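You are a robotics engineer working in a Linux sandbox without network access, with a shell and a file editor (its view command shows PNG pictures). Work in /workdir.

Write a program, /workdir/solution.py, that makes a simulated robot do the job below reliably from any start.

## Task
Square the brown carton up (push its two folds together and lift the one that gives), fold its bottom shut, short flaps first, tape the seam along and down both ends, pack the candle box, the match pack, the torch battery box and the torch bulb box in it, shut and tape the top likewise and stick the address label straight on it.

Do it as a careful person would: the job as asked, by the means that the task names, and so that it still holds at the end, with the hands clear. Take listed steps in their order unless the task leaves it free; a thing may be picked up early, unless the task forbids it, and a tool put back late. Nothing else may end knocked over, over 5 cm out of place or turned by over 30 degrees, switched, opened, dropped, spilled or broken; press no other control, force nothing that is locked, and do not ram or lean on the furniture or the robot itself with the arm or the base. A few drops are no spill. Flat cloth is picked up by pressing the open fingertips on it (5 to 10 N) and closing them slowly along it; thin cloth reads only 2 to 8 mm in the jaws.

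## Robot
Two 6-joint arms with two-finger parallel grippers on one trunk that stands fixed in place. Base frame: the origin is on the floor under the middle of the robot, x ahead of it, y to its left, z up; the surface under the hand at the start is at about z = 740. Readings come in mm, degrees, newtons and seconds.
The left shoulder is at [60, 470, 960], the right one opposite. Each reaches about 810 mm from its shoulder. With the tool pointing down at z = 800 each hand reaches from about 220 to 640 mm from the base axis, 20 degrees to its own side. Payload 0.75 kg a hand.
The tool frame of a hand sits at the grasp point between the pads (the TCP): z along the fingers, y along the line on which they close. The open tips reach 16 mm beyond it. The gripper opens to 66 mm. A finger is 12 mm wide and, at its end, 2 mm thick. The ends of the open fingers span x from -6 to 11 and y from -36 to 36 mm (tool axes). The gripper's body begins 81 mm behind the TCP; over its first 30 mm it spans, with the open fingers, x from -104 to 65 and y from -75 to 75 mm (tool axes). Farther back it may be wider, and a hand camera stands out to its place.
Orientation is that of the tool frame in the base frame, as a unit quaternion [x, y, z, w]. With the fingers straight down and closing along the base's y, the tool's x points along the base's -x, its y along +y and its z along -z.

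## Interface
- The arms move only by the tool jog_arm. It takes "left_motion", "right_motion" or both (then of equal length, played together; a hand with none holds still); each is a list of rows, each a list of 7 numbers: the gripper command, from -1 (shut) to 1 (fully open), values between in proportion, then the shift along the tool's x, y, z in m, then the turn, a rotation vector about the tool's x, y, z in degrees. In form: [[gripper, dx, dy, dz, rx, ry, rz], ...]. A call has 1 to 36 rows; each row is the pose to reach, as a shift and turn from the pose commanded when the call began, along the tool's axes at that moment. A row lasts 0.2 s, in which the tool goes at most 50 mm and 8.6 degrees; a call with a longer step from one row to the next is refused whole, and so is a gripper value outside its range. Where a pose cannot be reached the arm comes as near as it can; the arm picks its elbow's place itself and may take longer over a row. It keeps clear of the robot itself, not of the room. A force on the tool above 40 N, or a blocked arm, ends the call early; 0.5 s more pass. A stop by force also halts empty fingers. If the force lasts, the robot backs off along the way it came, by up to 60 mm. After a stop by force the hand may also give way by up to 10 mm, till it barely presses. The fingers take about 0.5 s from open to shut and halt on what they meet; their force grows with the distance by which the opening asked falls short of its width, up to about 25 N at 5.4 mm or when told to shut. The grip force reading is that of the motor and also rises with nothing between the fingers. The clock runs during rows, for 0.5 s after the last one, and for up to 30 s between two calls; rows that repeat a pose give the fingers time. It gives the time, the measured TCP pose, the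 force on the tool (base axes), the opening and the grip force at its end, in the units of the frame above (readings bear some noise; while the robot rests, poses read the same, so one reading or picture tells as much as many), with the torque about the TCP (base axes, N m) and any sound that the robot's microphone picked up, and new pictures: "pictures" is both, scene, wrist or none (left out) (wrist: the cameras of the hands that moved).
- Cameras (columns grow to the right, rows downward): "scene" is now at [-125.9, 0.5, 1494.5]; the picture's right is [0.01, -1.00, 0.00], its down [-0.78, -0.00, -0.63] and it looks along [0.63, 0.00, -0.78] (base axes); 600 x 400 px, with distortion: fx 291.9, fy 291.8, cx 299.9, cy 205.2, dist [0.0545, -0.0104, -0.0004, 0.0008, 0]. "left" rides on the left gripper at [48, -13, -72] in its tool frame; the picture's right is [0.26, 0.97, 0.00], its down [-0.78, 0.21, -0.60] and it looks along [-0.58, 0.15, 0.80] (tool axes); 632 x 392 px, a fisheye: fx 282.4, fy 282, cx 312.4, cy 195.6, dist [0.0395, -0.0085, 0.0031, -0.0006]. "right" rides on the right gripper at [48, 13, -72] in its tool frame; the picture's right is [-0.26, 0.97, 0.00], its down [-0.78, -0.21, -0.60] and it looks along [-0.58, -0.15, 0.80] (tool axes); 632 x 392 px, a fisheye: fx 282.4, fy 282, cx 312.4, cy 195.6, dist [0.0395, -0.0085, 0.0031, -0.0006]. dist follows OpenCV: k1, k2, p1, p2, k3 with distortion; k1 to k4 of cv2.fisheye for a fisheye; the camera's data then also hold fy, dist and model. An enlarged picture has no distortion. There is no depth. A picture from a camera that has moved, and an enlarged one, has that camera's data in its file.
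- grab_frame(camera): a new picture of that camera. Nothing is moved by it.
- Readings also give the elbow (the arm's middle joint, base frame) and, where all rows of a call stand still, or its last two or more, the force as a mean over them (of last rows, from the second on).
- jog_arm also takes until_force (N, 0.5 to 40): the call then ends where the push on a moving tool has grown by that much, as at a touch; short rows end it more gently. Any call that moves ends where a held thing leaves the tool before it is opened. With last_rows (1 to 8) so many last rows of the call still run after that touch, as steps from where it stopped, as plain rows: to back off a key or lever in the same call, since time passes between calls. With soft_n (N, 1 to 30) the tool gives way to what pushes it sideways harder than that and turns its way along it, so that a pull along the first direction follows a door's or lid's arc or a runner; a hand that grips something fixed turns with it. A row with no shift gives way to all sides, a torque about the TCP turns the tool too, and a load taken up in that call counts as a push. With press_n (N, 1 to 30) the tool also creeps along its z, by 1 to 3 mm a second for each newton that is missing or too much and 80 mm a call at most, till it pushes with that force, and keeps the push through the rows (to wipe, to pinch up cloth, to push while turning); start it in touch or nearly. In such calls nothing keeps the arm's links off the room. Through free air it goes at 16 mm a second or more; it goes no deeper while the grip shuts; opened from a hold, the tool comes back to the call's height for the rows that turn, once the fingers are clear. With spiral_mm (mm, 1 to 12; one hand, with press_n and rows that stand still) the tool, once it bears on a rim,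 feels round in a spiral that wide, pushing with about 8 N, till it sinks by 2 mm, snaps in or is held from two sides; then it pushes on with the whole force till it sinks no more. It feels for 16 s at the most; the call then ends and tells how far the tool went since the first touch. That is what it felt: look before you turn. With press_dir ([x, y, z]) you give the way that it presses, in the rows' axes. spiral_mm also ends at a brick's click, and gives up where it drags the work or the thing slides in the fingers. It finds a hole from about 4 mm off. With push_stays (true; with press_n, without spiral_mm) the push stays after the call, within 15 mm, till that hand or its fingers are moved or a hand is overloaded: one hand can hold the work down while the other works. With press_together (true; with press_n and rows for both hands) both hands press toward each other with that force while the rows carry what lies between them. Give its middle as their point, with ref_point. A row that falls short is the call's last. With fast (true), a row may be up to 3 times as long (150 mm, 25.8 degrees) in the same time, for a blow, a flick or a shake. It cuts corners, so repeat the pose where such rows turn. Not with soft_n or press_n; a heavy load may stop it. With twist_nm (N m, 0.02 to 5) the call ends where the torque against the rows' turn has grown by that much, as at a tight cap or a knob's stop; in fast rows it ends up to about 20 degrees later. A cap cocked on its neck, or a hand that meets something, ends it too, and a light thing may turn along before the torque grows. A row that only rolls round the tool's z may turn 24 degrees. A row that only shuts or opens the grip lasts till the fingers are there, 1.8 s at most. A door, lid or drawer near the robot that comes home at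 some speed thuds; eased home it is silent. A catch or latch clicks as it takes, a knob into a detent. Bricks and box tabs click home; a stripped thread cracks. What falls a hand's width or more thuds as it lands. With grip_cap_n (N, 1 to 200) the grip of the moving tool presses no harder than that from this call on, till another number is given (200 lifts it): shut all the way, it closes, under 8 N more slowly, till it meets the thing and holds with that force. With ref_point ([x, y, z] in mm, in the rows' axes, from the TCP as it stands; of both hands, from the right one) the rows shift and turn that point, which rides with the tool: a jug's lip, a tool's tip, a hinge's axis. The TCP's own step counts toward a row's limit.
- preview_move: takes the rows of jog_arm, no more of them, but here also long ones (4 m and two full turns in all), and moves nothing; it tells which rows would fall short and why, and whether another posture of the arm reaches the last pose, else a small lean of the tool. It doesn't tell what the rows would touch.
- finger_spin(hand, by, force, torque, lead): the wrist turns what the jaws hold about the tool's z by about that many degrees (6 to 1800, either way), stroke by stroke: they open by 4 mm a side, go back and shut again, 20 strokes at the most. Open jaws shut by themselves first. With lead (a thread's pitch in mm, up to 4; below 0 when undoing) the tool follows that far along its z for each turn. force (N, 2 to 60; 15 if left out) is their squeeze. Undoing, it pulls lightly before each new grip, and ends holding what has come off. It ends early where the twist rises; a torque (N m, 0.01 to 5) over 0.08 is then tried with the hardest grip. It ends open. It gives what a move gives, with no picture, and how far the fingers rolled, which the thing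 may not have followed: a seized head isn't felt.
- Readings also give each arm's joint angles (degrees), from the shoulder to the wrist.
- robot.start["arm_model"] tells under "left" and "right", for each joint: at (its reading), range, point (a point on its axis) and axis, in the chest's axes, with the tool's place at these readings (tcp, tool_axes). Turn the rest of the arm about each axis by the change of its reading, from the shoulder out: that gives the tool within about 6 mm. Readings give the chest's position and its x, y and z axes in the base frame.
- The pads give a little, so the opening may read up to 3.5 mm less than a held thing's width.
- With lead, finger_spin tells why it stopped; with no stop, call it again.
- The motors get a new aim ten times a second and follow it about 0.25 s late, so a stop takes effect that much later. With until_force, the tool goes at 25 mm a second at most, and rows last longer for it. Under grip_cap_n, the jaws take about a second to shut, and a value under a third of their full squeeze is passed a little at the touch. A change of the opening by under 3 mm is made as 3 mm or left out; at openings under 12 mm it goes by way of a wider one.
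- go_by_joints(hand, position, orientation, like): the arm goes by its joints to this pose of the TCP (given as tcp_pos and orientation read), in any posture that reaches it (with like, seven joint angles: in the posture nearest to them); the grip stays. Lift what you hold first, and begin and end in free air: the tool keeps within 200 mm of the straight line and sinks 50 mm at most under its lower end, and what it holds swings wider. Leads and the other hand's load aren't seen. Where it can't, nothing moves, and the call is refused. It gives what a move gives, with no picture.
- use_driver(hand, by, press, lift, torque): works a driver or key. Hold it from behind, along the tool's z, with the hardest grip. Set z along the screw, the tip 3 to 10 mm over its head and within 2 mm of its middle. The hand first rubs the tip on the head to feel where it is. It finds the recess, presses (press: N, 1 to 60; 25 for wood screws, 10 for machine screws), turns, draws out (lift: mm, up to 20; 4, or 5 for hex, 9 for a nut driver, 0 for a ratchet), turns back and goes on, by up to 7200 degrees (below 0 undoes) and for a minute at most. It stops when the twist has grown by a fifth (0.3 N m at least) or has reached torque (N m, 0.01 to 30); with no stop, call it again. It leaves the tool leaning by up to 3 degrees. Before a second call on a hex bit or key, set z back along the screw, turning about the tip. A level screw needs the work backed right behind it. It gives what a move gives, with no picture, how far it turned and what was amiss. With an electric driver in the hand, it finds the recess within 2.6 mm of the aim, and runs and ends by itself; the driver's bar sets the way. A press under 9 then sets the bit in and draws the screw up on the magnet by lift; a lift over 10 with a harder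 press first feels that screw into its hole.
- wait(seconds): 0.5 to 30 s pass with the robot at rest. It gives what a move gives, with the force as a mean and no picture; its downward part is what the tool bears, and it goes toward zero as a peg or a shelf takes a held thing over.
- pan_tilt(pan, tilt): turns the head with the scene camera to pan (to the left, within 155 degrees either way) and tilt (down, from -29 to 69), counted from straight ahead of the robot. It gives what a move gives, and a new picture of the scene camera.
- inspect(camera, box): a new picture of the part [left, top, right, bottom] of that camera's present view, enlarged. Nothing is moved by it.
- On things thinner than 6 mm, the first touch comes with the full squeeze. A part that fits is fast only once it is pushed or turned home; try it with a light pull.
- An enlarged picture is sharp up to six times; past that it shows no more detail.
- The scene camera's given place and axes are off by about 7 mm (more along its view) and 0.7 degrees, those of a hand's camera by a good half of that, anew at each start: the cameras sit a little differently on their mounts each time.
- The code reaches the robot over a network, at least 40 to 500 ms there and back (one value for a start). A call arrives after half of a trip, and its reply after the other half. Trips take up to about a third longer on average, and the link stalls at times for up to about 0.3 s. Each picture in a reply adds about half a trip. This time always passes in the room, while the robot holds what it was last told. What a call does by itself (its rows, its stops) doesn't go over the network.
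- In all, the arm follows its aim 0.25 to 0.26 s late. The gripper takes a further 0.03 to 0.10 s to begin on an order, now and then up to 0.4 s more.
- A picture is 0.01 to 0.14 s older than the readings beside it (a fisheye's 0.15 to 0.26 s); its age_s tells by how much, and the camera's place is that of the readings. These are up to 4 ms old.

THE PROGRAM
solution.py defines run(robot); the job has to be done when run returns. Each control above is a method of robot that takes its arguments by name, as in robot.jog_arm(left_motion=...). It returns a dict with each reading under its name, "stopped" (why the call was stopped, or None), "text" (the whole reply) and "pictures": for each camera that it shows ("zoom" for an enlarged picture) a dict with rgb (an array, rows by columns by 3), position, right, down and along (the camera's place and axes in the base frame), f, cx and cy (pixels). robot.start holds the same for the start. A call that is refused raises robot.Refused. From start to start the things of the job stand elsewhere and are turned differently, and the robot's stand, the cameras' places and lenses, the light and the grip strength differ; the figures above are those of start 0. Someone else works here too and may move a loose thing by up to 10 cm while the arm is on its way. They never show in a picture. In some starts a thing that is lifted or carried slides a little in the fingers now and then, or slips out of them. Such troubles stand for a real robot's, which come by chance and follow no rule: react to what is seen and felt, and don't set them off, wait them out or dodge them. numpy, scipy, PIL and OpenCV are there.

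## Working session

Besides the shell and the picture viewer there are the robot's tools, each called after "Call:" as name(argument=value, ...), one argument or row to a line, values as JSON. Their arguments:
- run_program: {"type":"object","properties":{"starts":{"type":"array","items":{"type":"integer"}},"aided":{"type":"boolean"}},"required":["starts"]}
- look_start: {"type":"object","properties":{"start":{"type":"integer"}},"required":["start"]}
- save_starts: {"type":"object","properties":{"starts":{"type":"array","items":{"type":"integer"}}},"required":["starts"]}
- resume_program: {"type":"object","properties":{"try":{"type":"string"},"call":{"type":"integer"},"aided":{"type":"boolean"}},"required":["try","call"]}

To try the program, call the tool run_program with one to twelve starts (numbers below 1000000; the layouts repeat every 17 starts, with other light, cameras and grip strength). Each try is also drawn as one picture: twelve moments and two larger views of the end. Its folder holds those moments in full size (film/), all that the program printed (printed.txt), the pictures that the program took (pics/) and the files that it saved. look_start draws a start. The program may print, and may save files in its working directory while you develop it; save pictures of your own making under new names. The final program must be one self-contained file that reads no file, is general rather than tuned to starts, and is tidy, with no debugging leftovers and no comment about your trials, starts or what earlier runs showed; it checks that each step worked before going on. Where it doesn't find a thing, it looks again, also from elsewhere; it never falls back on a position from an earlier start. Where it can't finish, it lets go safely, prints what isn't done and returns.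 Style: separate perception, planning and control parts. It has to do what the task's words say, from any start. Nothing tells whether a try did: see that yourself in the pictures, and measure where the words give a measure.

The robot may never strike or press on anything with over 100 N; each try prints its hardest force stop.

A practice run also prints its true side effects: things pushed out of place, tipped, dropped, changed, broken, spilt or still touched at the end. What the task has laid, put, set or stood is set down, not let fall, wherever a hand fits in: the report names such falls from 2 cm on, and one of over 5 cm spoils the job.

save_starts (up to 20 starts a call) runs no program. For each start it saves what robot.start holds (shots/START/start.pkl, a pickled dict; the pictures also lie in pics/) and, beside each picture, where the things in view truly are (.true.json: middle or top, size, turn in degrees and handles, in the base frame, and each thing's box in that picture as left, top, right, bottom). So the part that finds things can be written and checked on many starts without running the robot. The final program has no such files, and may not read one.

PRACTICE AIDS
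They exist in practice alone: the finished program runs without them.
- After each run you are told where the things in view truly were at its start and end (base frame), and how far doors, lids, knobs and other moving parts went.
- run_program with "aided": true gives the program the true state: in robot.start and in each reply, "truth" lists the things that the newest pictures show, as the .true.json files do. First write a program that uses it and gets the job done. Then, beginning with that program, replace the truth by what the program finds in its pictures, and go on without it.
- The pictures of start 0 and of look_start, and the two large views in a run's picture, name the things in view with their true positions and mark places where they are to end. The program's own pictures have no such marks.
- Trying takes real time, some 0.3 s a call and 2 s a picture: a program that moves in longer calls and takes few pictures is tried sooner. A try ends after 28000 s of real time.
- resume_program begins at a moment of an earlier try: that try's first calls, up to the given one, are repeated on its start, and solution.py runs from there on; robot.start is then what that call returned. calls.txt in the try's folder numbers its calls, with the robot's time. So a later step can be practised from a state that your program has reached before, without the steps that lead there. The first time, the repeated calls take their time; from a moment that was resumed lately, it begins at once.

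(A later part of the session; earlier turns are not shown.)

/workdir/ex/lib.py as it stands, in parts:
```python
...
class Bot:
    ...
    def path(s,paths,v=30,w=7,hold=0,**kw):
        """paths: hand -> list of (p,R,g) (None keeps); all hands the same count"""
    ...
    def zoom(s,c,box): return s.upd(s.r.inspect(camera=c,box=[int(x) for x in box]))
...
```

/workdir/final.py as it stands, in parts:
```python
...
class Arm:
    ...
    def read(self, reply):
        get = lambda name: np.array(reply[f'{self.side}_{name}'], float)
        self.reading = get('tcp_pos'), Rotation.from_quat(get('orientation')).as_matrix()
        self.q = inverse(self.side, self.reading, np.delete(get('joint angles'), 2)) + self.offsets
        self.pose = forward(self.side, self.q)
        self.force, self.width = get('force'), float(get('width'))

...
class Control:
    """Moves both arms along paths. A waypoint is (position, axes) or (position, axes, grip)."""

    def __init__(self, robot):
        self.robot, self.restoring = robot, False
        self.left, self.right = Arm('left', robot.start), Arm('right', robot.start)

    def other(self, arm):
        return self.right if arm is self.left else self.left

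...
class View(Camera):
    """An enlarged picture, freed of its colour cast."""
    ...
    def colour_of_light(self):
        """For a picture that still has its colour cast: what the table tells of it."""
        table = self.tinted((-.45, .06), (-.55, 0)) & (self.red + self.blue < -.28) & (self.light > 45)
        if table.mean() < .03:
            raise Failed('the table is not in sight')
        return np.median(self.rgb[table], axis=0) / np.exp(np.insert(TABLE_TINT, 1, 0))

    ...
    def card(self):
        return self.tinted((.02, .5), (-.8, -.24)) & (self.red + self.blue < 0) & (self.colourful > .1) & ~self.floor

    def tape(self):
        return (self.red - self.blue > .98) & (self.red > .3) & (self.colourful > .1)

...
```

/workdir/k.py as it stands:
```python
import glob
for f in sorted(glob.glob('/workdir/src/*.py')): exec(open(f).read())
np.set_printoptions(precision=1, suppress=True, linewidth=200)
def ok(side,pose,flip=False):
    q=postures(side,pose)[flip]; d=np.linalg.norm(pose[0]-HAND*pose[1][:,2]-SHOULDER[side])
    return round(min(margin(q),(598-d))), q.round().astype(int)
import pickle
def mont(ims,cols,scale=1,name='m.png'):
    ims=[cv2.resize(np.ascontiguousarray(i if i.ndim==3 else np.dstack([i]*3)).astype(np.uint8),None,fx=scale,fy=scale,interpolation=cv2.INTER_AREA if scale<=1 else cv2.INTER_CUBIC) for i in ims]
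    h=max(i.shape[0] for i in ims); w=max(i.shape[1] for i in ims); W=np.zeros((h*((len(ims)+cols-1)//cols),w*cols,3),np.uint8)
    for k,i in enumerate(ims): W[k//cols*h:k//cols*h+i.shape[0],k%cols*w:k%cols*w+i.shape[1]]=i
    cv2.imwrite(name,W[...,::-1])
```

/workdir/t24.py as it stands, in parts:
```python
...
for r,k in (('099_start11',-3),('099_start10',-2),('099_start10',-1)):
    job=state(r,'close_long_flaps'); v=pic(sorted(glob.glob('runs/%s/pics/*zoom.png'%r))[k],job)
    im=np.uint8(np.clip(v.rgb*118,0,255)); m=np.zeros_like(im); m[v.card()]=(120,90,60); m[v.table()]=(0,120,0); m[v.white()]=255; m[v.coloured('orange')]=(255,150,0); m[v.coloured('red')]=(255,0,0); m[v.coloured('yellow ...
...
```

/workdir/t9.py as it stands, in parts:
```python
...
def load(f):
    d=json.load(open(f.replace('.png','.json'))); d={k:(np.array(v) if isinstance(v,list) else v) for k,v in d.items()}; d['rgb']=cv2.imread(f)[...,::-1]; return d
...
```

View /workdir/runs/107_start34/film.png

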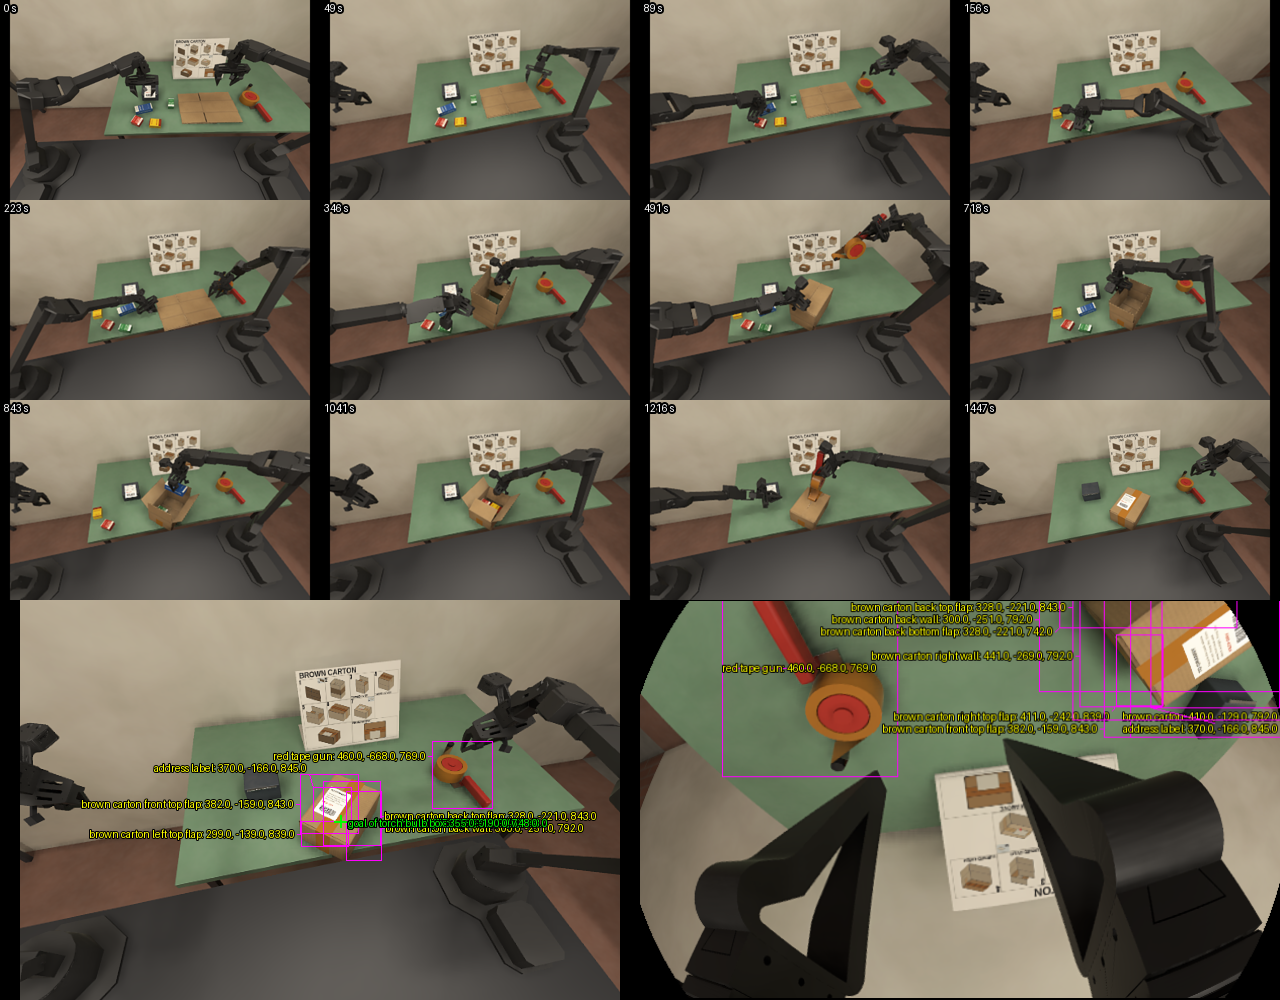

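```bash
cd /workdir && ls runs/107_start34/pics | tail -4; cat runs/107_start34/pics/$(ls runs/107_start34/pics | grep json | tail -1); cat > tapes.py <<'E'
exec(open('k.py').read())
import json,sys
run=sys.argv[1]; ims=[]
for s in sys.argv[2:]:
    fs=sorted(glob.glob('runs/%s_start%s/pics/*zoom.json'%(run,s))); P=[json.load(open(f)) for f in fs]
    hand=[i for i,p in enumerate(P) if p['position'][2]<1300]
    z=[P[i]['position'][2] for i in hand]; print(s,hand,np.round(z))
    b=[i for i in hand if P[i]['position'][2]>min(z)+40] or hand; t=hand[-1]
    def back(i):   # the last two looks at the carton before the gun is laid down
        j=max(k for k in range(i) if P[k]['position'][2]>1300 and (np.array(P[k]['along'])*P[k]['f']+np.array(P[k]['right'])*(300-P[k]['cx'])+np.array(P[k]['down'])*(200-P[k]['cy']))[1]/P[k]['f']>-.36)
        return [j-1,j,i]
    for k in back(b[-1])+back(t)+[len(fs)-1]:
        im=cv2.resize(cv2.imread(fs[k].replace('.json','.png')),(600,400))[...,::-1].copy(); im=np.uint8(np.clip(im*(170/np.percentile(im,97)),0,255))
        if k==back(b[-1])[0]: cv2.putText(im,s,(5,50),0,1.8,(255,255,255),3)
        ims.append(im)
mont(ims,7,.38)
E
python3 tapes.py 107 34 35 36 37 38 39; cp m.png m0.png; python3 tapes.py 107 40 41 42 43 48 49
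```

```text
901_zoom.json
901_zoom.png
902_zoom.json
902_zoom.png
{"position": [-128.7, -16.7, 1493.0], "right": [-0.2091, -0.9779, 0.0], "down": [-0.7711, 0.1649, -0.615], "along": [0.6014, -0.1286, -0.7885], "f": 1551.6, "cx": 223.1, "cy": 213.7, "age_s": 0.017}34 [73, 110] [1020.  937.]
35 [77, 114, 124] [1016.  942.  940.]
36 [69, 106] [1017.  939.]
37 [77, 119] [1018.  939.]
38 [85, 122] [1018.  938.]
39 [75, 113] [1022.  940.]
40 [76, 114] [1024.  938.]
41 [68, 107] [1022.  942.]
42 [74, 113] [1023.  940.]
43 [85, 122] [1014.  937.]
48 [76, 113] [1016.  937.]
49 [70, 110] [1023.  938.]
```

View /workdir/m0.png

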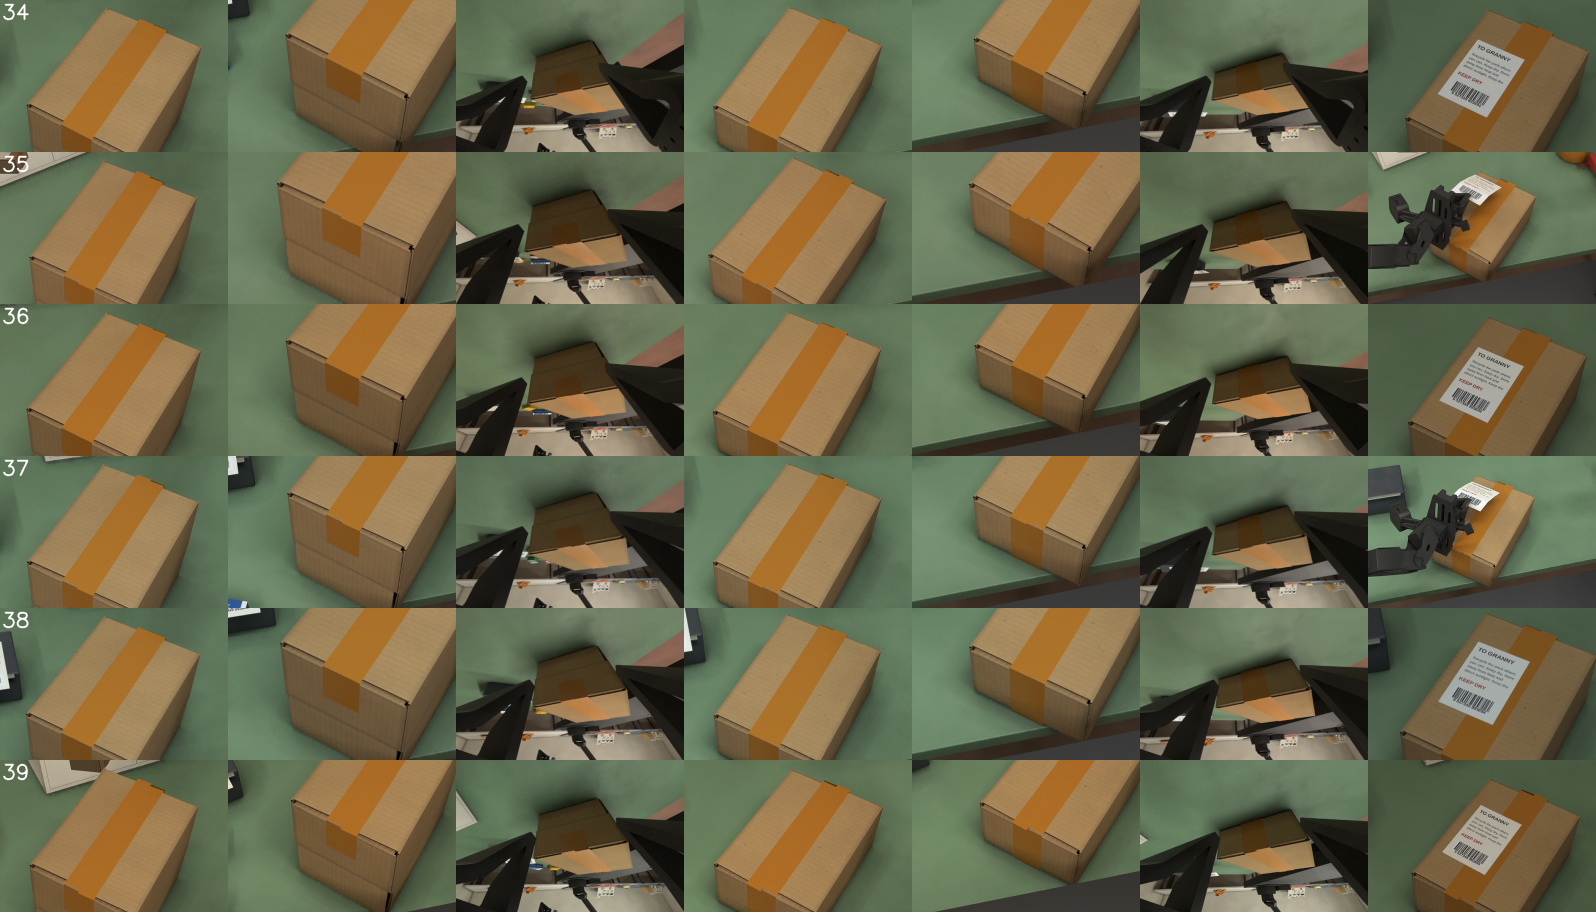

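View /workdir/m.png

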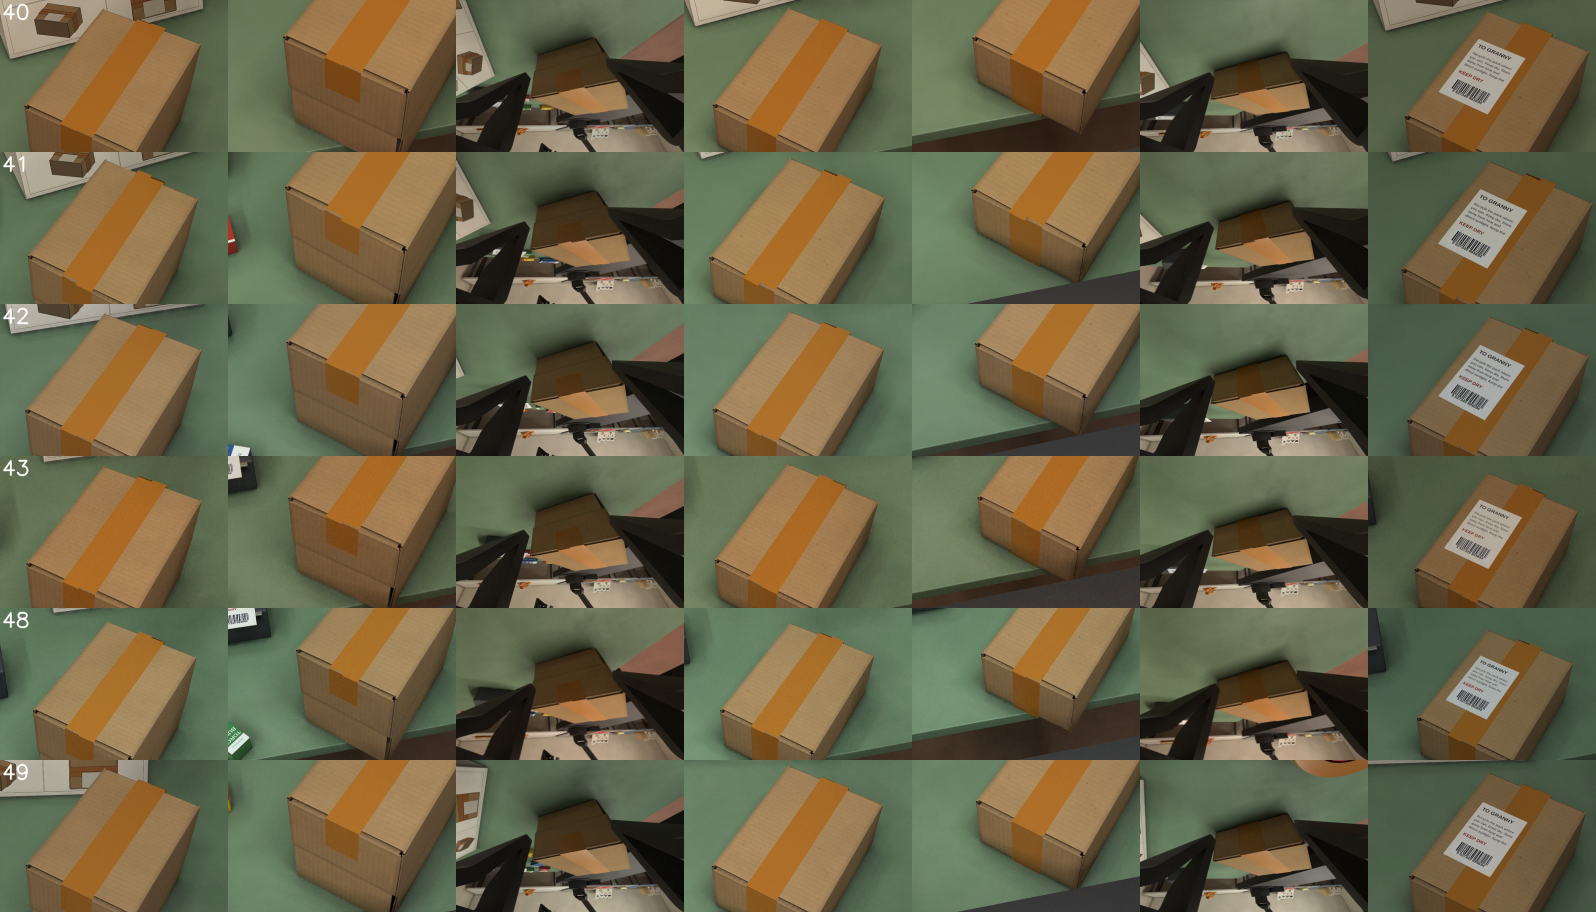

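```bash
cd /workdir; python3 - <<'E'
exec(open('k.py').read())
import os
ims=[]
for s in (35,37):
    fs=sorted(glob.glob('runs/107_start%d/pics/*zoom.png'%s),key=lambda f:int(os.path.basename(f).split('_')[0])); ims.append(cv2.imread(fs[-1])[...,::-1])
mont(ims,2,.7)
E
ls runs | head -20 | tr '\n' ' '; ls runs/096*/ | head -20
```

```text
002_start0 003_start0 004_start0 005_start10 006_start10 007_start10 008_start0 009_start0 010_start0 011_start0 012_start0 013_start0 014_start10 015_start7 016_start7 017_start7 018_start7 019_start0 020_start7 021_start7 calls.txt
film
film.png
log.txt
pics
printed.txt
s0609.jpg
s0610.jpg
s0611.jpg
s0615.jpg
solution.py
state_leaflet.pkl
```

View /workdir/m.png

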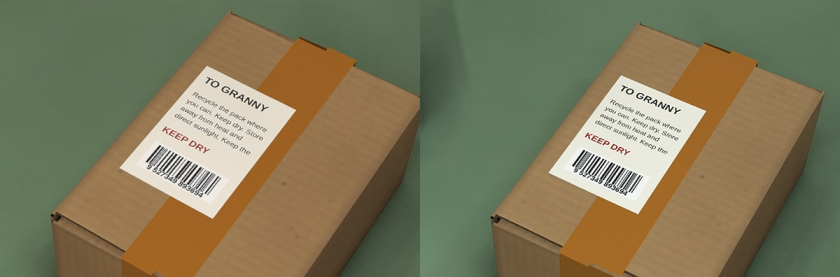

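```bash
cd /workdir; ls runs/002_start0/pics runs/003_start0/pics | grep png | head -30 | tr '\n' ' '; python3 - <<'E'
exec(open('k.py').read())
mont([cv2.imread(f)[...,::-1] for f in sorted(glob.glob('runs/096*/s061[01].jpg'))+sorted(glob.glob('runs/002_start0/pics/*zoom.png'))[:4]],3,.8)
E
```

```text
001_zoom.png 002_zoom.png 005_zoom.png ls: cannot access 'runs/003_start0/pics': No such file or directory
```

View /workdir/m.png

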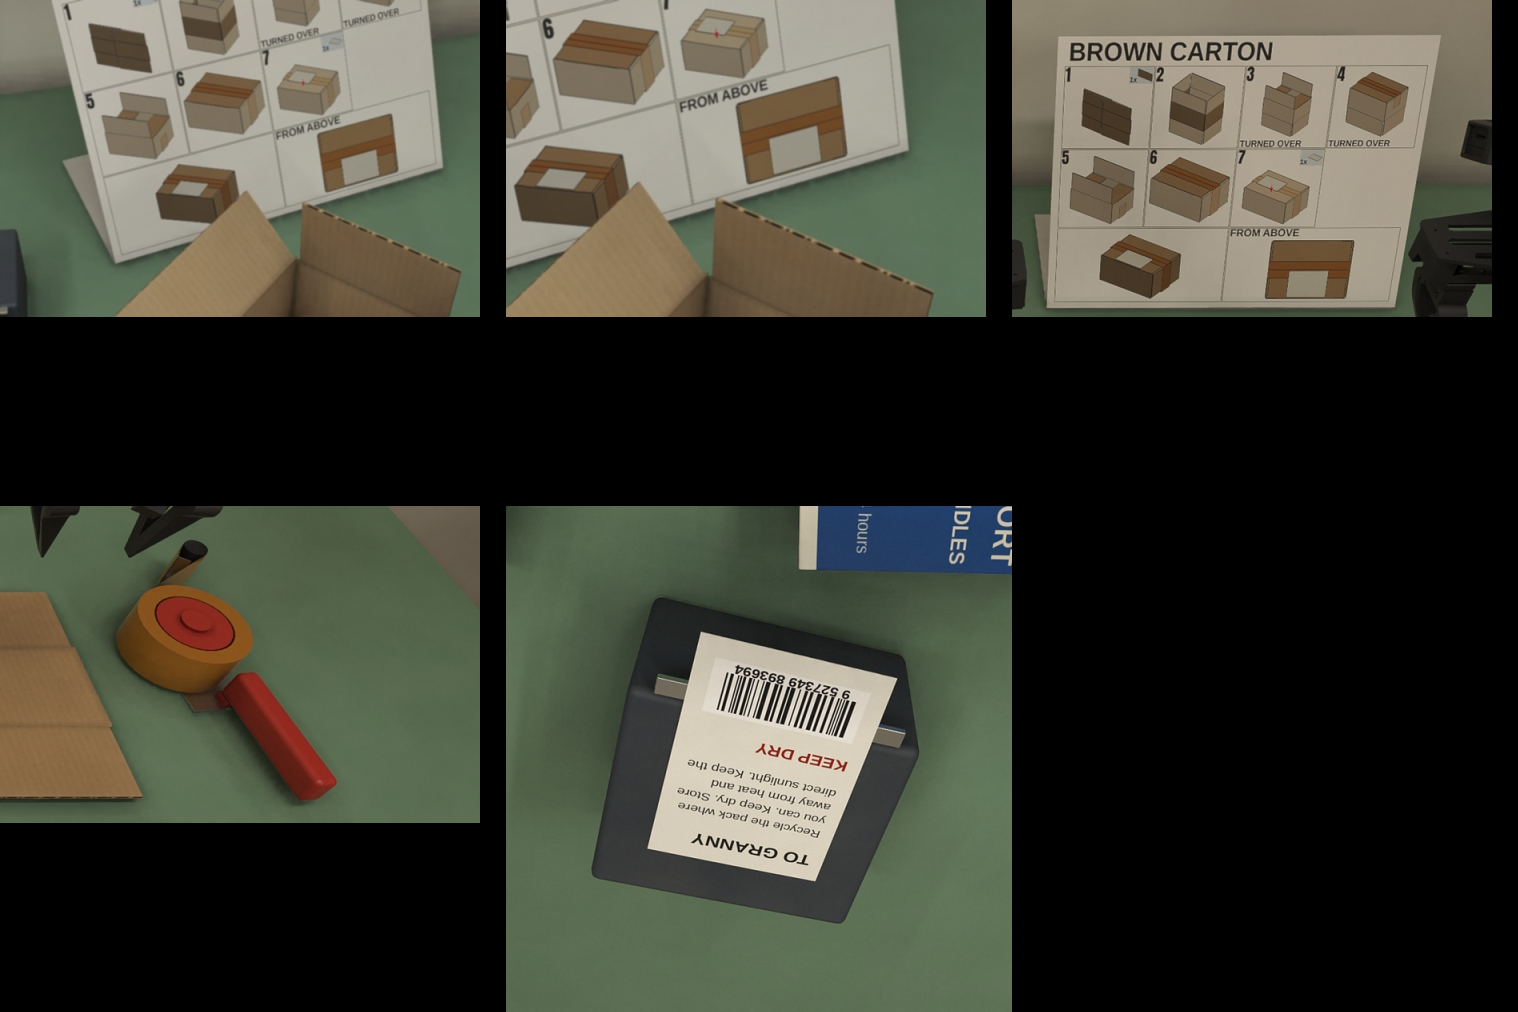

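```bash
cd /workdir && cat src/45_tape.py src/55_label.py; cat > pv.py <<'E'
exec(open('k.py').read())
import os,sys
ims=[]
for a in sys.argv[3:]:
    r,rng=a.split(':'); fs=sorted(glob.glob('runs/%s/pics/*zoom.png'%r.replace('_','_start')),key=lambda f:int(os.path.basename(f).split('_')[0]))
    for part in rng.split(','):
        lo,hi=(part.split('..')*2)[:2]
        for k in range(int(lo),int(hi)+1):
            im=cv2.resize(cv2.imread(fs[k]),(600,400))[...,::-1].copy(); im=np.uint8(np.clip(im*(180/np.percentile(im,97)),0,255))
            cv2.putText(im,'%s:%d #%s'%(r[4:],k%len(fs),os.path.basename(fs[k]).split('_')[0]),(5,36),0,1.2,(255,255,255),3); ims.append(im)
mont(ims,int(sys.argv[1]),float(sys.argv[2]))
E
python3 pv.py 6 .42 107_35:99..110 107_37:102..113 107_42:100..111
```

```text
# --------------------------------------------------------------- steps: tape

HALF_SEAM = 118.                    # from the middle of the closed carton to the outside of an end wall
WALL_FORCE, TOP_FORCE = 5.5, 9      # N on the roller
UNWINDING = 2.5                     # N that draw the tape off its roll


class Taping:
    """Runs the gun in the right hand up the right end wall, along the seam and down the left end wall.

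    The roller's place is (s, z): along the seam and above the top. The gun's slope is how far it
    leans, with its handle behind the roller (positive) or ahead of it."""

    def __init__(self, job):
        self.job, self.control, self.arm = job, job.control, job.control.right
        self.top, self.way = job.carton.at(0, 0, job.height + 2), -job.carton.e1
        self.across, self.aside, self.level, self.slope = np.cross(self.way, Z), 0., ROLLER, 40

    def pose(self, s, z, slope):
        nose = sin(slope) * self.way - cos(slope) * Z
        blade = -sin(slope) * Z - cos(slope) * self.way
        return self.job.hold.hand(self.top + s * self.way + z * Z + self.aside * self.across,
                                  np.column_stack([nose, blade, np.cross(nose, blade)]))

    def hanging(self):
        """Beside the carton, high enough for the gun to be swung about."""
        return self.pose(-190, TABLE + BOTTOM_UP + 50 - self.top[2], 10)

    def place(self):
        d = self.arm.point(self.job.hold.roller) - self.top
        return d @ self.way, d[2]

    def roll(self, s, z, slope, force):
        """Moves the roller to a place while it pushes; returns where it got to."""
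        self.arm.push, self.slope = (force, self.job.hold.roller), slope
        cut = self.control.move({self.arm: [self.pose(s, z, slope)]}, speed=4, turn=2.5, free=False)
        log('   roll %.0f %.0f %.0f' % (s, z, slope), '-> %.1f %.1f y %.1f' % (*self.place(), (self.arm.point(self.job.hold.roller) - self.top) @ np.cross(self.way, Z)), ii(self.arm.force), 'w %.1f' % self.arm.width)
        if cut or not holds_gun(self.arm):
            raise Failed(f'the tape gun was stopped or lost: {cut}')
        self.aside -= .5 * (self.arm.point(self.job.hold.roller) - self.top) @ self.across
        return self.place()

    def up_right_wall(self, slope=40):
        wall = -HALF_SEAM - ROLLER
        self.control.reach({self.arm: [self.pose(wall - 32, 10, slope)]}, speed=12, turn=4)
        self.job.see_hold()
        self.control.reach({self.arm: [self.pose(wall - 32, 0, slope), self.pose(wall - 27, -62, slope)]}, speed=12, turn=4)
        self.control.reach({self.arm: [self.pose(wall - 18, -62, slope)]}, speed=5)
        if not self.control.creep(self.arm, self.way, 40, self.job.hold.roller):
            raise Failed('the roller did not meet the right wall')
        wall = self.place()[0]
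        for height in (-62, -58, -44, -30, -16):
            s, z = self.roll(wall, height, slope, WALL_FORCE * self.way)
            if s > wall + 16:
                raise Failed('the carton gave way to the roller')
        pressed, height = s, -10
        while s < pressed + 7:
            height += 3
            s, z = self.roll(wall, height, slope, WALL_FORCE * self.way)
            if height > 30:
                raise Failed('the roller did not get over the top edge')
        self.onto_top(pressed + 22, z)

    def onto_top(self, start, z):
        """The push turns from the wall to the top; what is left of it keeps the roller from dropping back."""
        ahead, self.aside = -5, self.aside / 2
        for slope, force in ((40, 1), (32, 2.5), (20, 4.5), (6, 7)):
            s, z = self.roll(start + ahead, z, slope, UNWINDING * self.way - force * Z)
            ahead = np.clip(ahead + .7 * (start - s), -10, 14)
        if s < start - 12:
            raise Failed('the roller dropped back off the top')
        self.level = z

    def along_top(self, end, start_slope, end_slope):
        start = self.place()[0]
        count = int((end - start) / 20) + 1
        for k in np.arange(1, count + 1) / count:
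            slope = start_slope + (end_slope - start_slope) * k
            _, z = self.roll(start + (end - start) * k, self.level, slope, -TOP_FORCE * Z)
            if abs(z - self.level) > 12:
                raise Failed('the roller left the top')

    def down_left_wall(self):
        """The blade would catch the edge, so the gun swings round it in the air. Raising the handle cuts the tape."""
        s, z = self.place()
        self.aside = 0.
        clear = HALF_SEAM + ROLLER + 23
        self.control.go({self.arm: [self.pose(s + 8, z + 18, -10), self.pose(clear - 15, z + 22, -45),
                                    self.pose(clear, z + 10, -70)]}, speed=10, turn=4)
        self.control.reach({self.arm: [self.pose(clear, z - 20, -70)]}, speed=8)
        if not self.control.creep(self.arm, -self.way, 45, self.job.hold.roller):
            raise Failed('the roller did not meet the left wall')
        wall, level = self.place()[0], z
        for depth, slope in ((20, -70), (24, -70), (40, -70), (56, -67), (72, -63), (72, -56), (72, -48), (72, -40)):
            s, z = self.roll(wall, level - depth, slope, -(WALL_FORCE if slope < -60 else 4) * self.way)
            if s < wall - 20:
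                raise Failed('the carton gave way to the roller')

    def lift(self):
        """Takes the gun off a wall or the top."""
        (s, z), self.aside = self.place(), 0.
        s += 40 * np.sign(s) * (z < 5)
        slope = -50 if s > HALF_SEAM else self.slope
        self.control.move({self.arm: [self.pose(s, z + 2, slope), self.pose(s, max(z, 50), slope)]}, speed=10)

    def go_back(self):
        s = self.place()[0]
        self.control.move({self.arm: [self.pose(min(s, 100), 90, -20 * (s > 0)), self.pose(-150, 110, 0), self.hanging()]},
                          speed=15, turn=4)


# -------------------------------------------------------------- steps: label

LABEL_HELD = -40        # the fingertips' place along the label, whose first 23 mm stand out over the feeder


class LabelGrasp:
    """The left jaws above and below the near end of a label; the hand dips towards it and may be turned aside."""

    def __init__(self, turn, dip):
        self.turn, self.dip = turn, dip

    def pose(self, label, height, back=0, nose_up=0):
        R = rot(label.e1, nose_up) @ tilt(label.yaw + 90 + self.turn, 90 - self.dip, -90)
        return by_tip(label.at(0, LABEL_HELD - back, height), R)


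def label_spot(carton):
    """The label lies along the carton, as the leaflet shows it."""
    return Frame(carton.at(0, 28), carton.yaw - 90)


def plan_label_grasp(label, carton):
    def merit(grasp):
        taking = [grasp.pose(label, LABEL[2], back) for back in (0, 45)]
        laying = [grasp.pose(label_spot(carton), UPRIGHT + up, 0, nose_up) for up, nose_up in ((75, 10), (6, -4))]
        reach = min(freedom('left', pose) for pose in taking + laying)
        room = min(clearance('left', pose, [Block(carton, (240, 170, UPRIGHT + 5))]) for pose in taking)
        return min(3 * reach, room, 15) - abs(grasp.turn) / 10 - grasp.dip / 10

    return max((LabelGrasp(*choice) for choice in product((5, 0, -5, -10, -15, -20), (20, 24, 28, 32))), key=merit)


def take_label(job):
    """Pinches the label and peels it off the feeder unless that has been moved; returns the grasp, or None."""
    control, arm = job.control, job.control.left
    control.park(arm)
    before = job.see(LabelModel(), job.label)
    grasp = plan_label_grasp(before, job.see_standing()); log('grasp', grasp.turn, grasp.dip)
    control.travel(arm, grasp.pose(before, LABEL[2], 45), TABLE + 240, .2)
    job.label = job.see(LabelModel(), before)
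    if control.is_parked(arm) or not job.label.is_near(before, 10, 6):
        return None
    control.reach({arm: [grasp.pose(job.label, LABEL[2], 45)]}, within=1.5)
    control.move({arm: [grasp.pose(job.label, LABEL[2])]}, speed=8, free=False, pause=1); arms('at', arm)
    control.grip(arm, -1, 5, grip_cap_n=FULL_GRIP); arms('shut', arm)
    control.move({arm: [grasp.pose(job.label, LABEL[2] + up, back) for up, back in ((10, 3), (30, 15), (60, 40), (150, 50))]},
                 speed=8, free=False); arms('up', arm)
    return grasp


def bring_label(job, grasp):
    """Carries the label over the carton; returns the spot to aim at so that it comes to lie straight, or None without it."""
    control, arm, spot = job.control, job.control.left, label_spot(job.carton)
    pose = grasp.pose(spot, job.height + 77, -9, 10)
    control.move({arm: arm.way_over(pose, TABLE + 230)})
    control.reach({arm: [pose]}, within=1.5)
    expected = Frame(spot.at(0, LABEL_HELD + 9), spot.yaw)
    held = job.see_held_label(expected); tlabel(job)
    if held is None:
        return None
    spot = label_spot(job.see_standing(held=True))
    if held.is_near(expected, 10, 3):
        return spot
    aim = Frame(spot.centre + expected.centre - held.centre, spot.yaw + expected.yaw - held.yaw); log('AIM', held.centre - expected.centre, held.yaw - expected.yaw)
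    return Frame(aim.centre + LABEL_HELD * (spot.e2 - aim.e2), aim.yaw)


def press_label(job, along, above):
    """The open right fingers come from so far above and press on both sides of the label."""
    control, arm = job.control, job.control.right
    pose = by_tip(label_spot(job.carton).at(0, along, job.height + 2), tilt(job.carton.yaw + 180, 20))
    control.travel(arm, shifted(pose, Z * 25), pose[0][2] + above, .5)
    control.reach({arm: [shifted(pose, Z * 12)]})
    control.press(arm, 10)


def lay_label(job, grasp, aim):
    """Lets the label down from its far end on. The right fingers hold it while the left ones draw out from under it."""
    control, left, right, top = job.control, job.control.left, job.control.right, job.height + 2
    control.reach({left: [grasp.pose(aim, top + 75, -9, 10)]}, within=1.5)
    control.move({left: [grasp.pose(aim, top + 5 + 97 * sin(angle), 97 * (cos(angle) - 1), .55 * angle - 4)
                         for angle in (25, 17, 9, 0)]}, speed=5, free=False); arms('lay', left)
    job.labelled = True
    press_label(job, 22, 110)
    control.move({left: [(*shifted(left.goal, Z * 3), -.75)]}, free=False, pause=4)
    control.move({left: [shifted(left.goal, aim.e2 * -45)]}, free=False, speed=5); arms('out', left)
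    let_go(job)


def stick_label(job):
    for _ in range(5):
        if job.labelled:
            return
        grasp = take_label(job)
        aim = grasp and bring_label(job, grasp)
        if aim:
            lay_label(job, grasp, aim)
    raise Failed('the label could not be taken')


def smooth_label(job):
    control, arm = job.control, job.control.right
    for along in (0, -22, -44, 44):
        control.lift_off(arm, Z * 25)
        press_label(job, along, 25)
    control.lift_off(arm, Z * 60)
    control.park(arm)


def check_label(job):
    spot = label_spot(job.see_standing())
    label = job.see(LabelModel(job.height + 2), spot); tlabel(job)
    if not label.is_near(spot, 20, 5):
        raise Failed('the label does not lie straight on the top')
```

View /workdir/m.png

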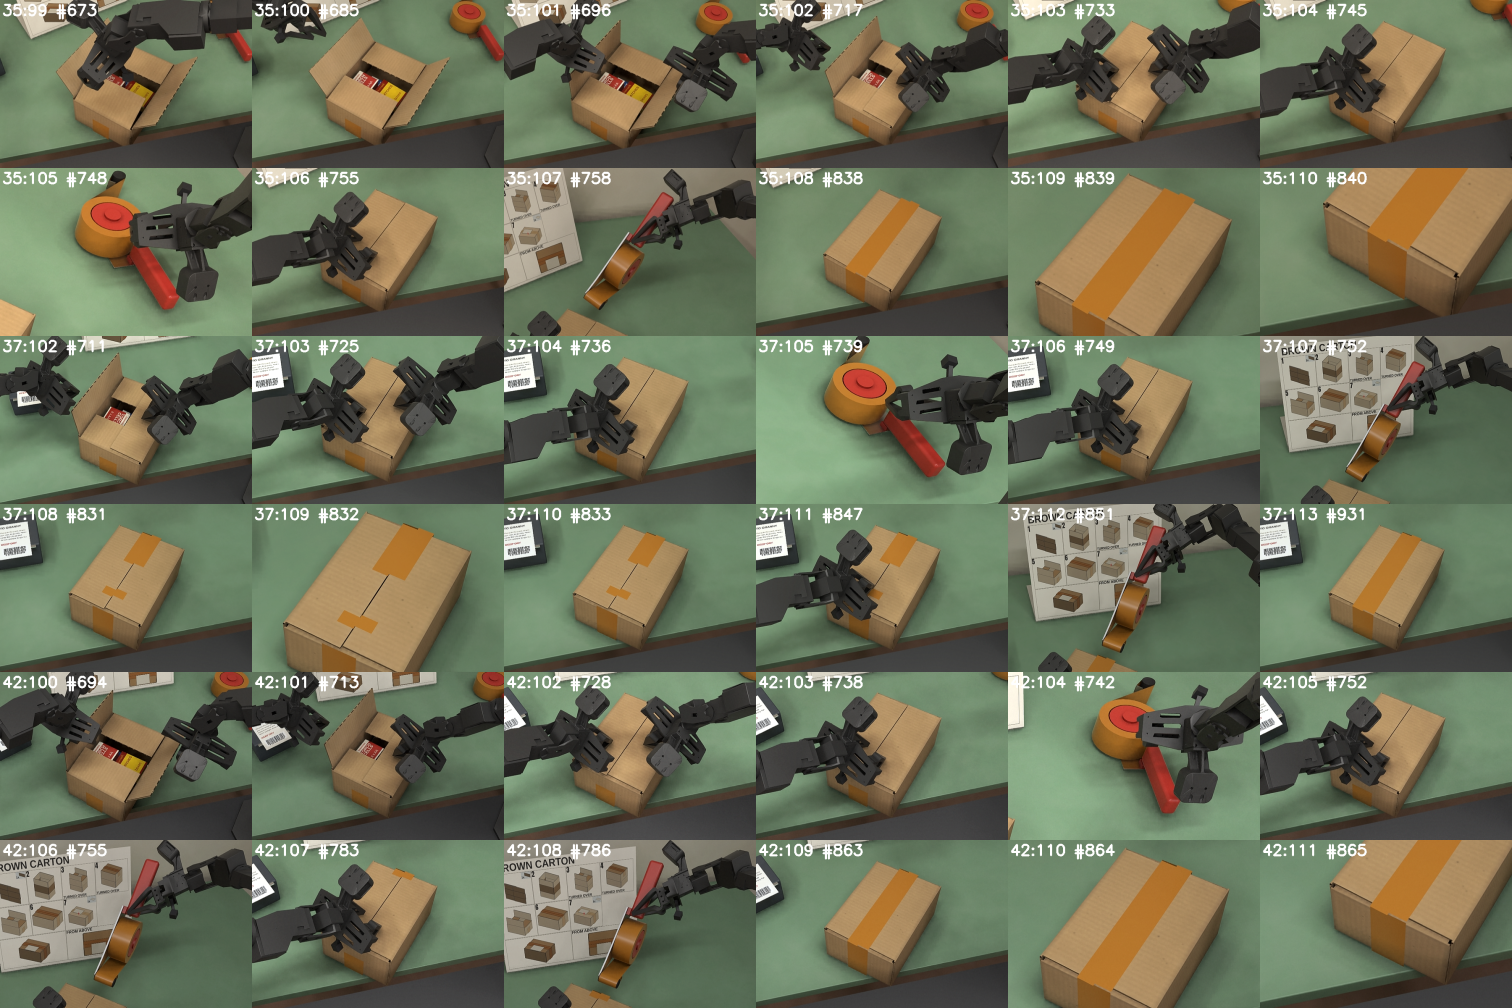

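```bash
cd /workdir && for d in runs/105_start{17,24,25,27,29,22} runs/104_start{32,20,21,24}; do echo ${d##*/}; grep -E "^   roll|gaps" $d/log.txt | awk '/roll/{ if($4<=32 && $4>-20) {split($9,f,","); gsub(/\)/,"",f[3]); printf "%s/%s ", $7, f[3]} } /gaps None/{print "G",$3}'; echo; done | grep -v '^$'; python3 pv.py 4 .6 107_35:114,124,77 107_34:110; sed -n 1,99p src/30_things.py | grep -n -A32 "^ROLLER\b\|^ROLLER_ON"
```

```text
105_start17
16.6/ 12.7/ 12.0/ 11.7/ 11.8/ 11.9/ 12.0/ 12.4/ 12.3/ 12.7/ 12.6/ 12.9/ 13.1/ 8.2/ G 0.0
11.5/ 9.4/ 9.7/ 9.2/ 9.5/ 9.7/ 9.9/ 10.3/ 10.3/ 10.7/ 10.8/ 11.1/ 11.1/ -0.9/ G 0.0
105_start24
15.3/ 12.2/ 11.7/ 11.0/ 11.3/ 11.1/ 11.3/ 11.7/ 11.9/ 11.8/ 11.7/ 11.5/ 11.5/ 11.5/ G 0.0
9.2/ 7.9/ 8.3/ 8.3/ 8.5/ 8.8/ 8.8/ 9.3/ 9.7/ 9.7/ 9.8/ 10.0/ 9.9/ 9.9/ 9.6/ 9.4/ G 0.0
105_start25
12.7/ 12.2/ 11.3/ 11.2/ 11.5/ 11.7/ 12.0/ 12.3/ 12.5/ 12.7/ 13.0/ 13.0/ 13.1/ 13.6/ G 0.0
12.5/ 11.1/ 10.6/ 10.7/ 11.1/ 10.9/ 11.4/ 11.6/ 11.8/ 12.1/ 12.5/ 12.3/ 12.8/ 11.9/ G 0.0
105_start27
10.9/ 9.8/ 9.0/ 8.5/ 8.9/ 8.9/ 9.0/ 9.5/ 9.4/ 9.6/ 9.6/ 10.0/ 10.2/ 2.7/ G 0.0
8.6/ 7.2/ 6.8/ 6.8/ 6.9/ 7.1/ 7.1/ 7.1/ 7.6/ 7.5/ 7.9/ 8.0/ 8.1/ 8.3/ 1.9/ G 0.0
8.1/ 6.3/ 6.5/ 6.1/ 6.7/ 6.7/ 6.7/ 3.4/ 1.8/ 1.8/ -9.6/ -14.8/ 8.3/ 6.7/ 6.0/ 5.1/ 5.3/ 5.5/ 5.8/ 6.2/ 6.5/ 6.6/ 7.1/ 7.2/ 7.7/ 8.2/ 8.3/ G 0.0
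105_start29
16.3/ 13.3/ 13.2/ 12.6/ 13.0/ 13.2/ 13.5/ 13.7/ 14.2/ 14.2/ 14.5/ 14.5/ 14.9/ 15.1/ G 0.0
10.6/ 9.5/ 9.8/ 10.3/ 10.3/ 11.0/ 10.9/ 11.3/ 11.8/ 12.1/ 12.3/ 12.4/ 12.7/ 13.0/ 12.8/ G 0.0
105_start22
104_start32
14.2/ 12.1/ 11.4/ 10.4/ 10.4/ 10.7/ 10.7/ 11.1/ 11.4/ 11.4/ 11.3/ 11.5/ 11.6/ 6.6/ G 0.0
12.1/ 10.9/ 10.5/ 10.7/ 10.6/ 10.8/ 10.9/ 11.4/ 11.4/ 11.3/ 11.3/ 11.4/ 11.3/ 10.2/ G 0.0
104_start20
13.9/ 11.2/ 10.9/ 10.3/ 10.5/ 10.3/ 10.4/ 10.6/ 10.9/ 10.7/ 10.9/ 11.1/ 10.9/ 5.7/ G 0.0
104_start21
17.9/ 15.3/ 14.4/ 12.5/ 12.8/ 13.1/ 13.3/ 13.8/ 13.8/ 14.2/ 14.3/ 14.5/ 14.7/ 15.1/ 15.3/ 
104_start24
52:ROLLER = 12.            # radius of the tape gun's roller
53-# The gun's axes run from its handle to its roller, towards its blade and, as it lies, up.
54:ROLLER_ON_GUN = vec(141.5, -50.5, 29)       # from the table under the gun's middle
55-TAPE_ROLL = np.array([(54 * cos(a) - 103.5, 54 * sin(a) + 59, w) for a in range(0, 360, 15) for w in (-25, 25)])
56-TAPE_BAND = np.array([(u, v, w) for u, v in ((-110, 5), (0, -12), (9, -9), (12, 0), (9, 9), (0, 12)) for w in (-25, 25)])
57-GUN_HANDLE = np.array(list(product((-295, -161), (21, 43), (-16, 16))), float)
58-
59-
60-class GunHold:
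61-    """How the gun sits in the right jaws: their place along and across its handle, and the fingers' lean."""
62-
63-    def __init__(self, along=-180, across=-3, lean=42):
64-        self.values, self.place, self.axes = (along, across, lean), vec(along, 32, across), tilt(0, lean, 180)
65-        self.roller = -self.axes.T @ self.place     # in the tool's axes
66-
67-    def hand(self, roller, gun_axes):
68-        return roller + gun_axes @ self.place, gun_axes @ self.axes
69-
70-    def on_table(self, gun):
71-        return self.hand(gun.at(*ROLLER_ON_GUN), rot(Z, gun.yaw))
72-
73-
74-class Block:
75-    """An upright cuboid on the table: its frame and its size along e1, e2 and up."""
76-
77-    def __init__(self, frame, size):
78-        self.frame, self.size = frame, vec(*size)
79-
80-    def distance(self, points):
81-        """How far the nearest of these points is outside it."""
82-        d = points - self.frame.centre
83-        return np.max([abs(d @ self.frame.e1) - self.size[0] / 2, abs(d @ self.frame.e2) - self.size[1] / 2,
84-                       d[:, 2] - self.size[2]], axis=0).min()
85-
86-    def corners(self, base=0):grep: runs/104_start24/log.txt: No such file or directory
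```

View /workdir/m.png

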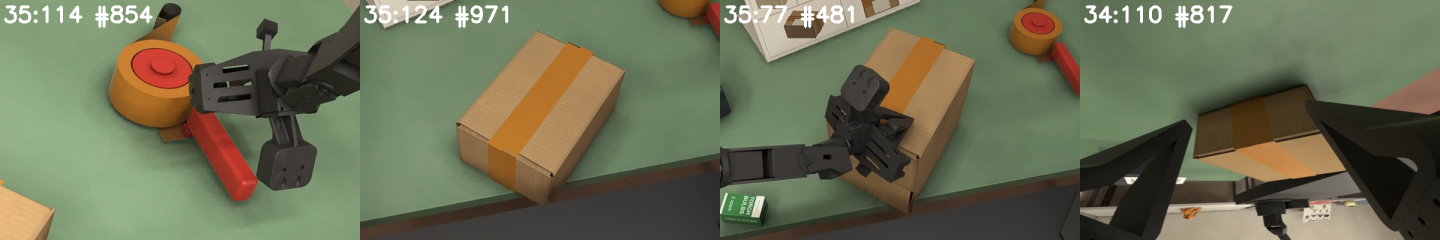

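```bash
cd /workdir && cat > t26.py <<'E'
exec(open('k.py').read())
import json,sys,os
ims=[]
for s in sys.argv[2:]:
    for f in sorted(glob.glob('runs/%s_start%s/pics/*zoom.json'%(sys.argv[1],s)),key=lambda f:int(os.path.basename(f).split('_')[0])):
        d=json.load(open(f))
        if d['position'][2]>1300: continue
        d={k:(np.array(v) if isinstance(v,list) else v) for k,v in d.items()}; d['rgb']=cv2.imread(f.replace('.json','.png'))[...,::-1]
        v=View(d,np.zeros(6),View(d,np.zeros(6),np.ones(3)).colour_of_light())
        im=np.uint8(np.clip(v.rgb*260,0,255)); k=np.zeros_like(im); k[v.card()]=(0,0,255); k[v.tape()]=(255,160,0)
        g=np.uint8(np.clip((v.red-v.blue)*170,0,255)); h,w=g.shape; sl=np.s_[h//5:h*3//4,w//4:w*3//4]
        ims+=[im[sl],k[sl],g[sl]]
        c=np.s_[h//2-10:h//2+5,w//2-15:w//2+15]; e=np.s_[h//2-15:h//2,w//2+60:w//2+80]
        print(s,os.path.basename(f),[[round(float(np.median(x[q])),2) for x in (v.red,v.blue,v.colourful,v.light)] for q in (c,e)])
mont(ims,6,.75)
E
python3 t26.py 107 35 42 36
```

```text
35 463_zoom.json [[0.38, -1.05, 0.45, 0.6], [0.2, -0.59, 0.3, 0.55]]
35 849_zoom.json [[0.16, -0.6, 0.26, 0.5], [0.16, -0.61, 0.27, 0.52]]
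35 968_zoom.json [[0.32, -0.9, 0.38, 0.54], [0.16, -0.59, 0.27, 0.52]]
42 467_zoom.json [[0.35, -0.99, 0.46, 0.62], [0.18, -0.56, 0.3, 0.59]]
42 875_zoom.json [[0.36, -1.12, 0.44, 0.57], [0.16, -0.62, 0.27, 0.51]]
36 416_zoom.json [[0.35, -0.97, 0.41, 0.56], [0.19, -0.58, 0.29, 0.54]]
36 802_zoom.json [[0.35, -1.04, 0.4, 0.53], [0.16, -0.6, 0.27, 0.51]]
```

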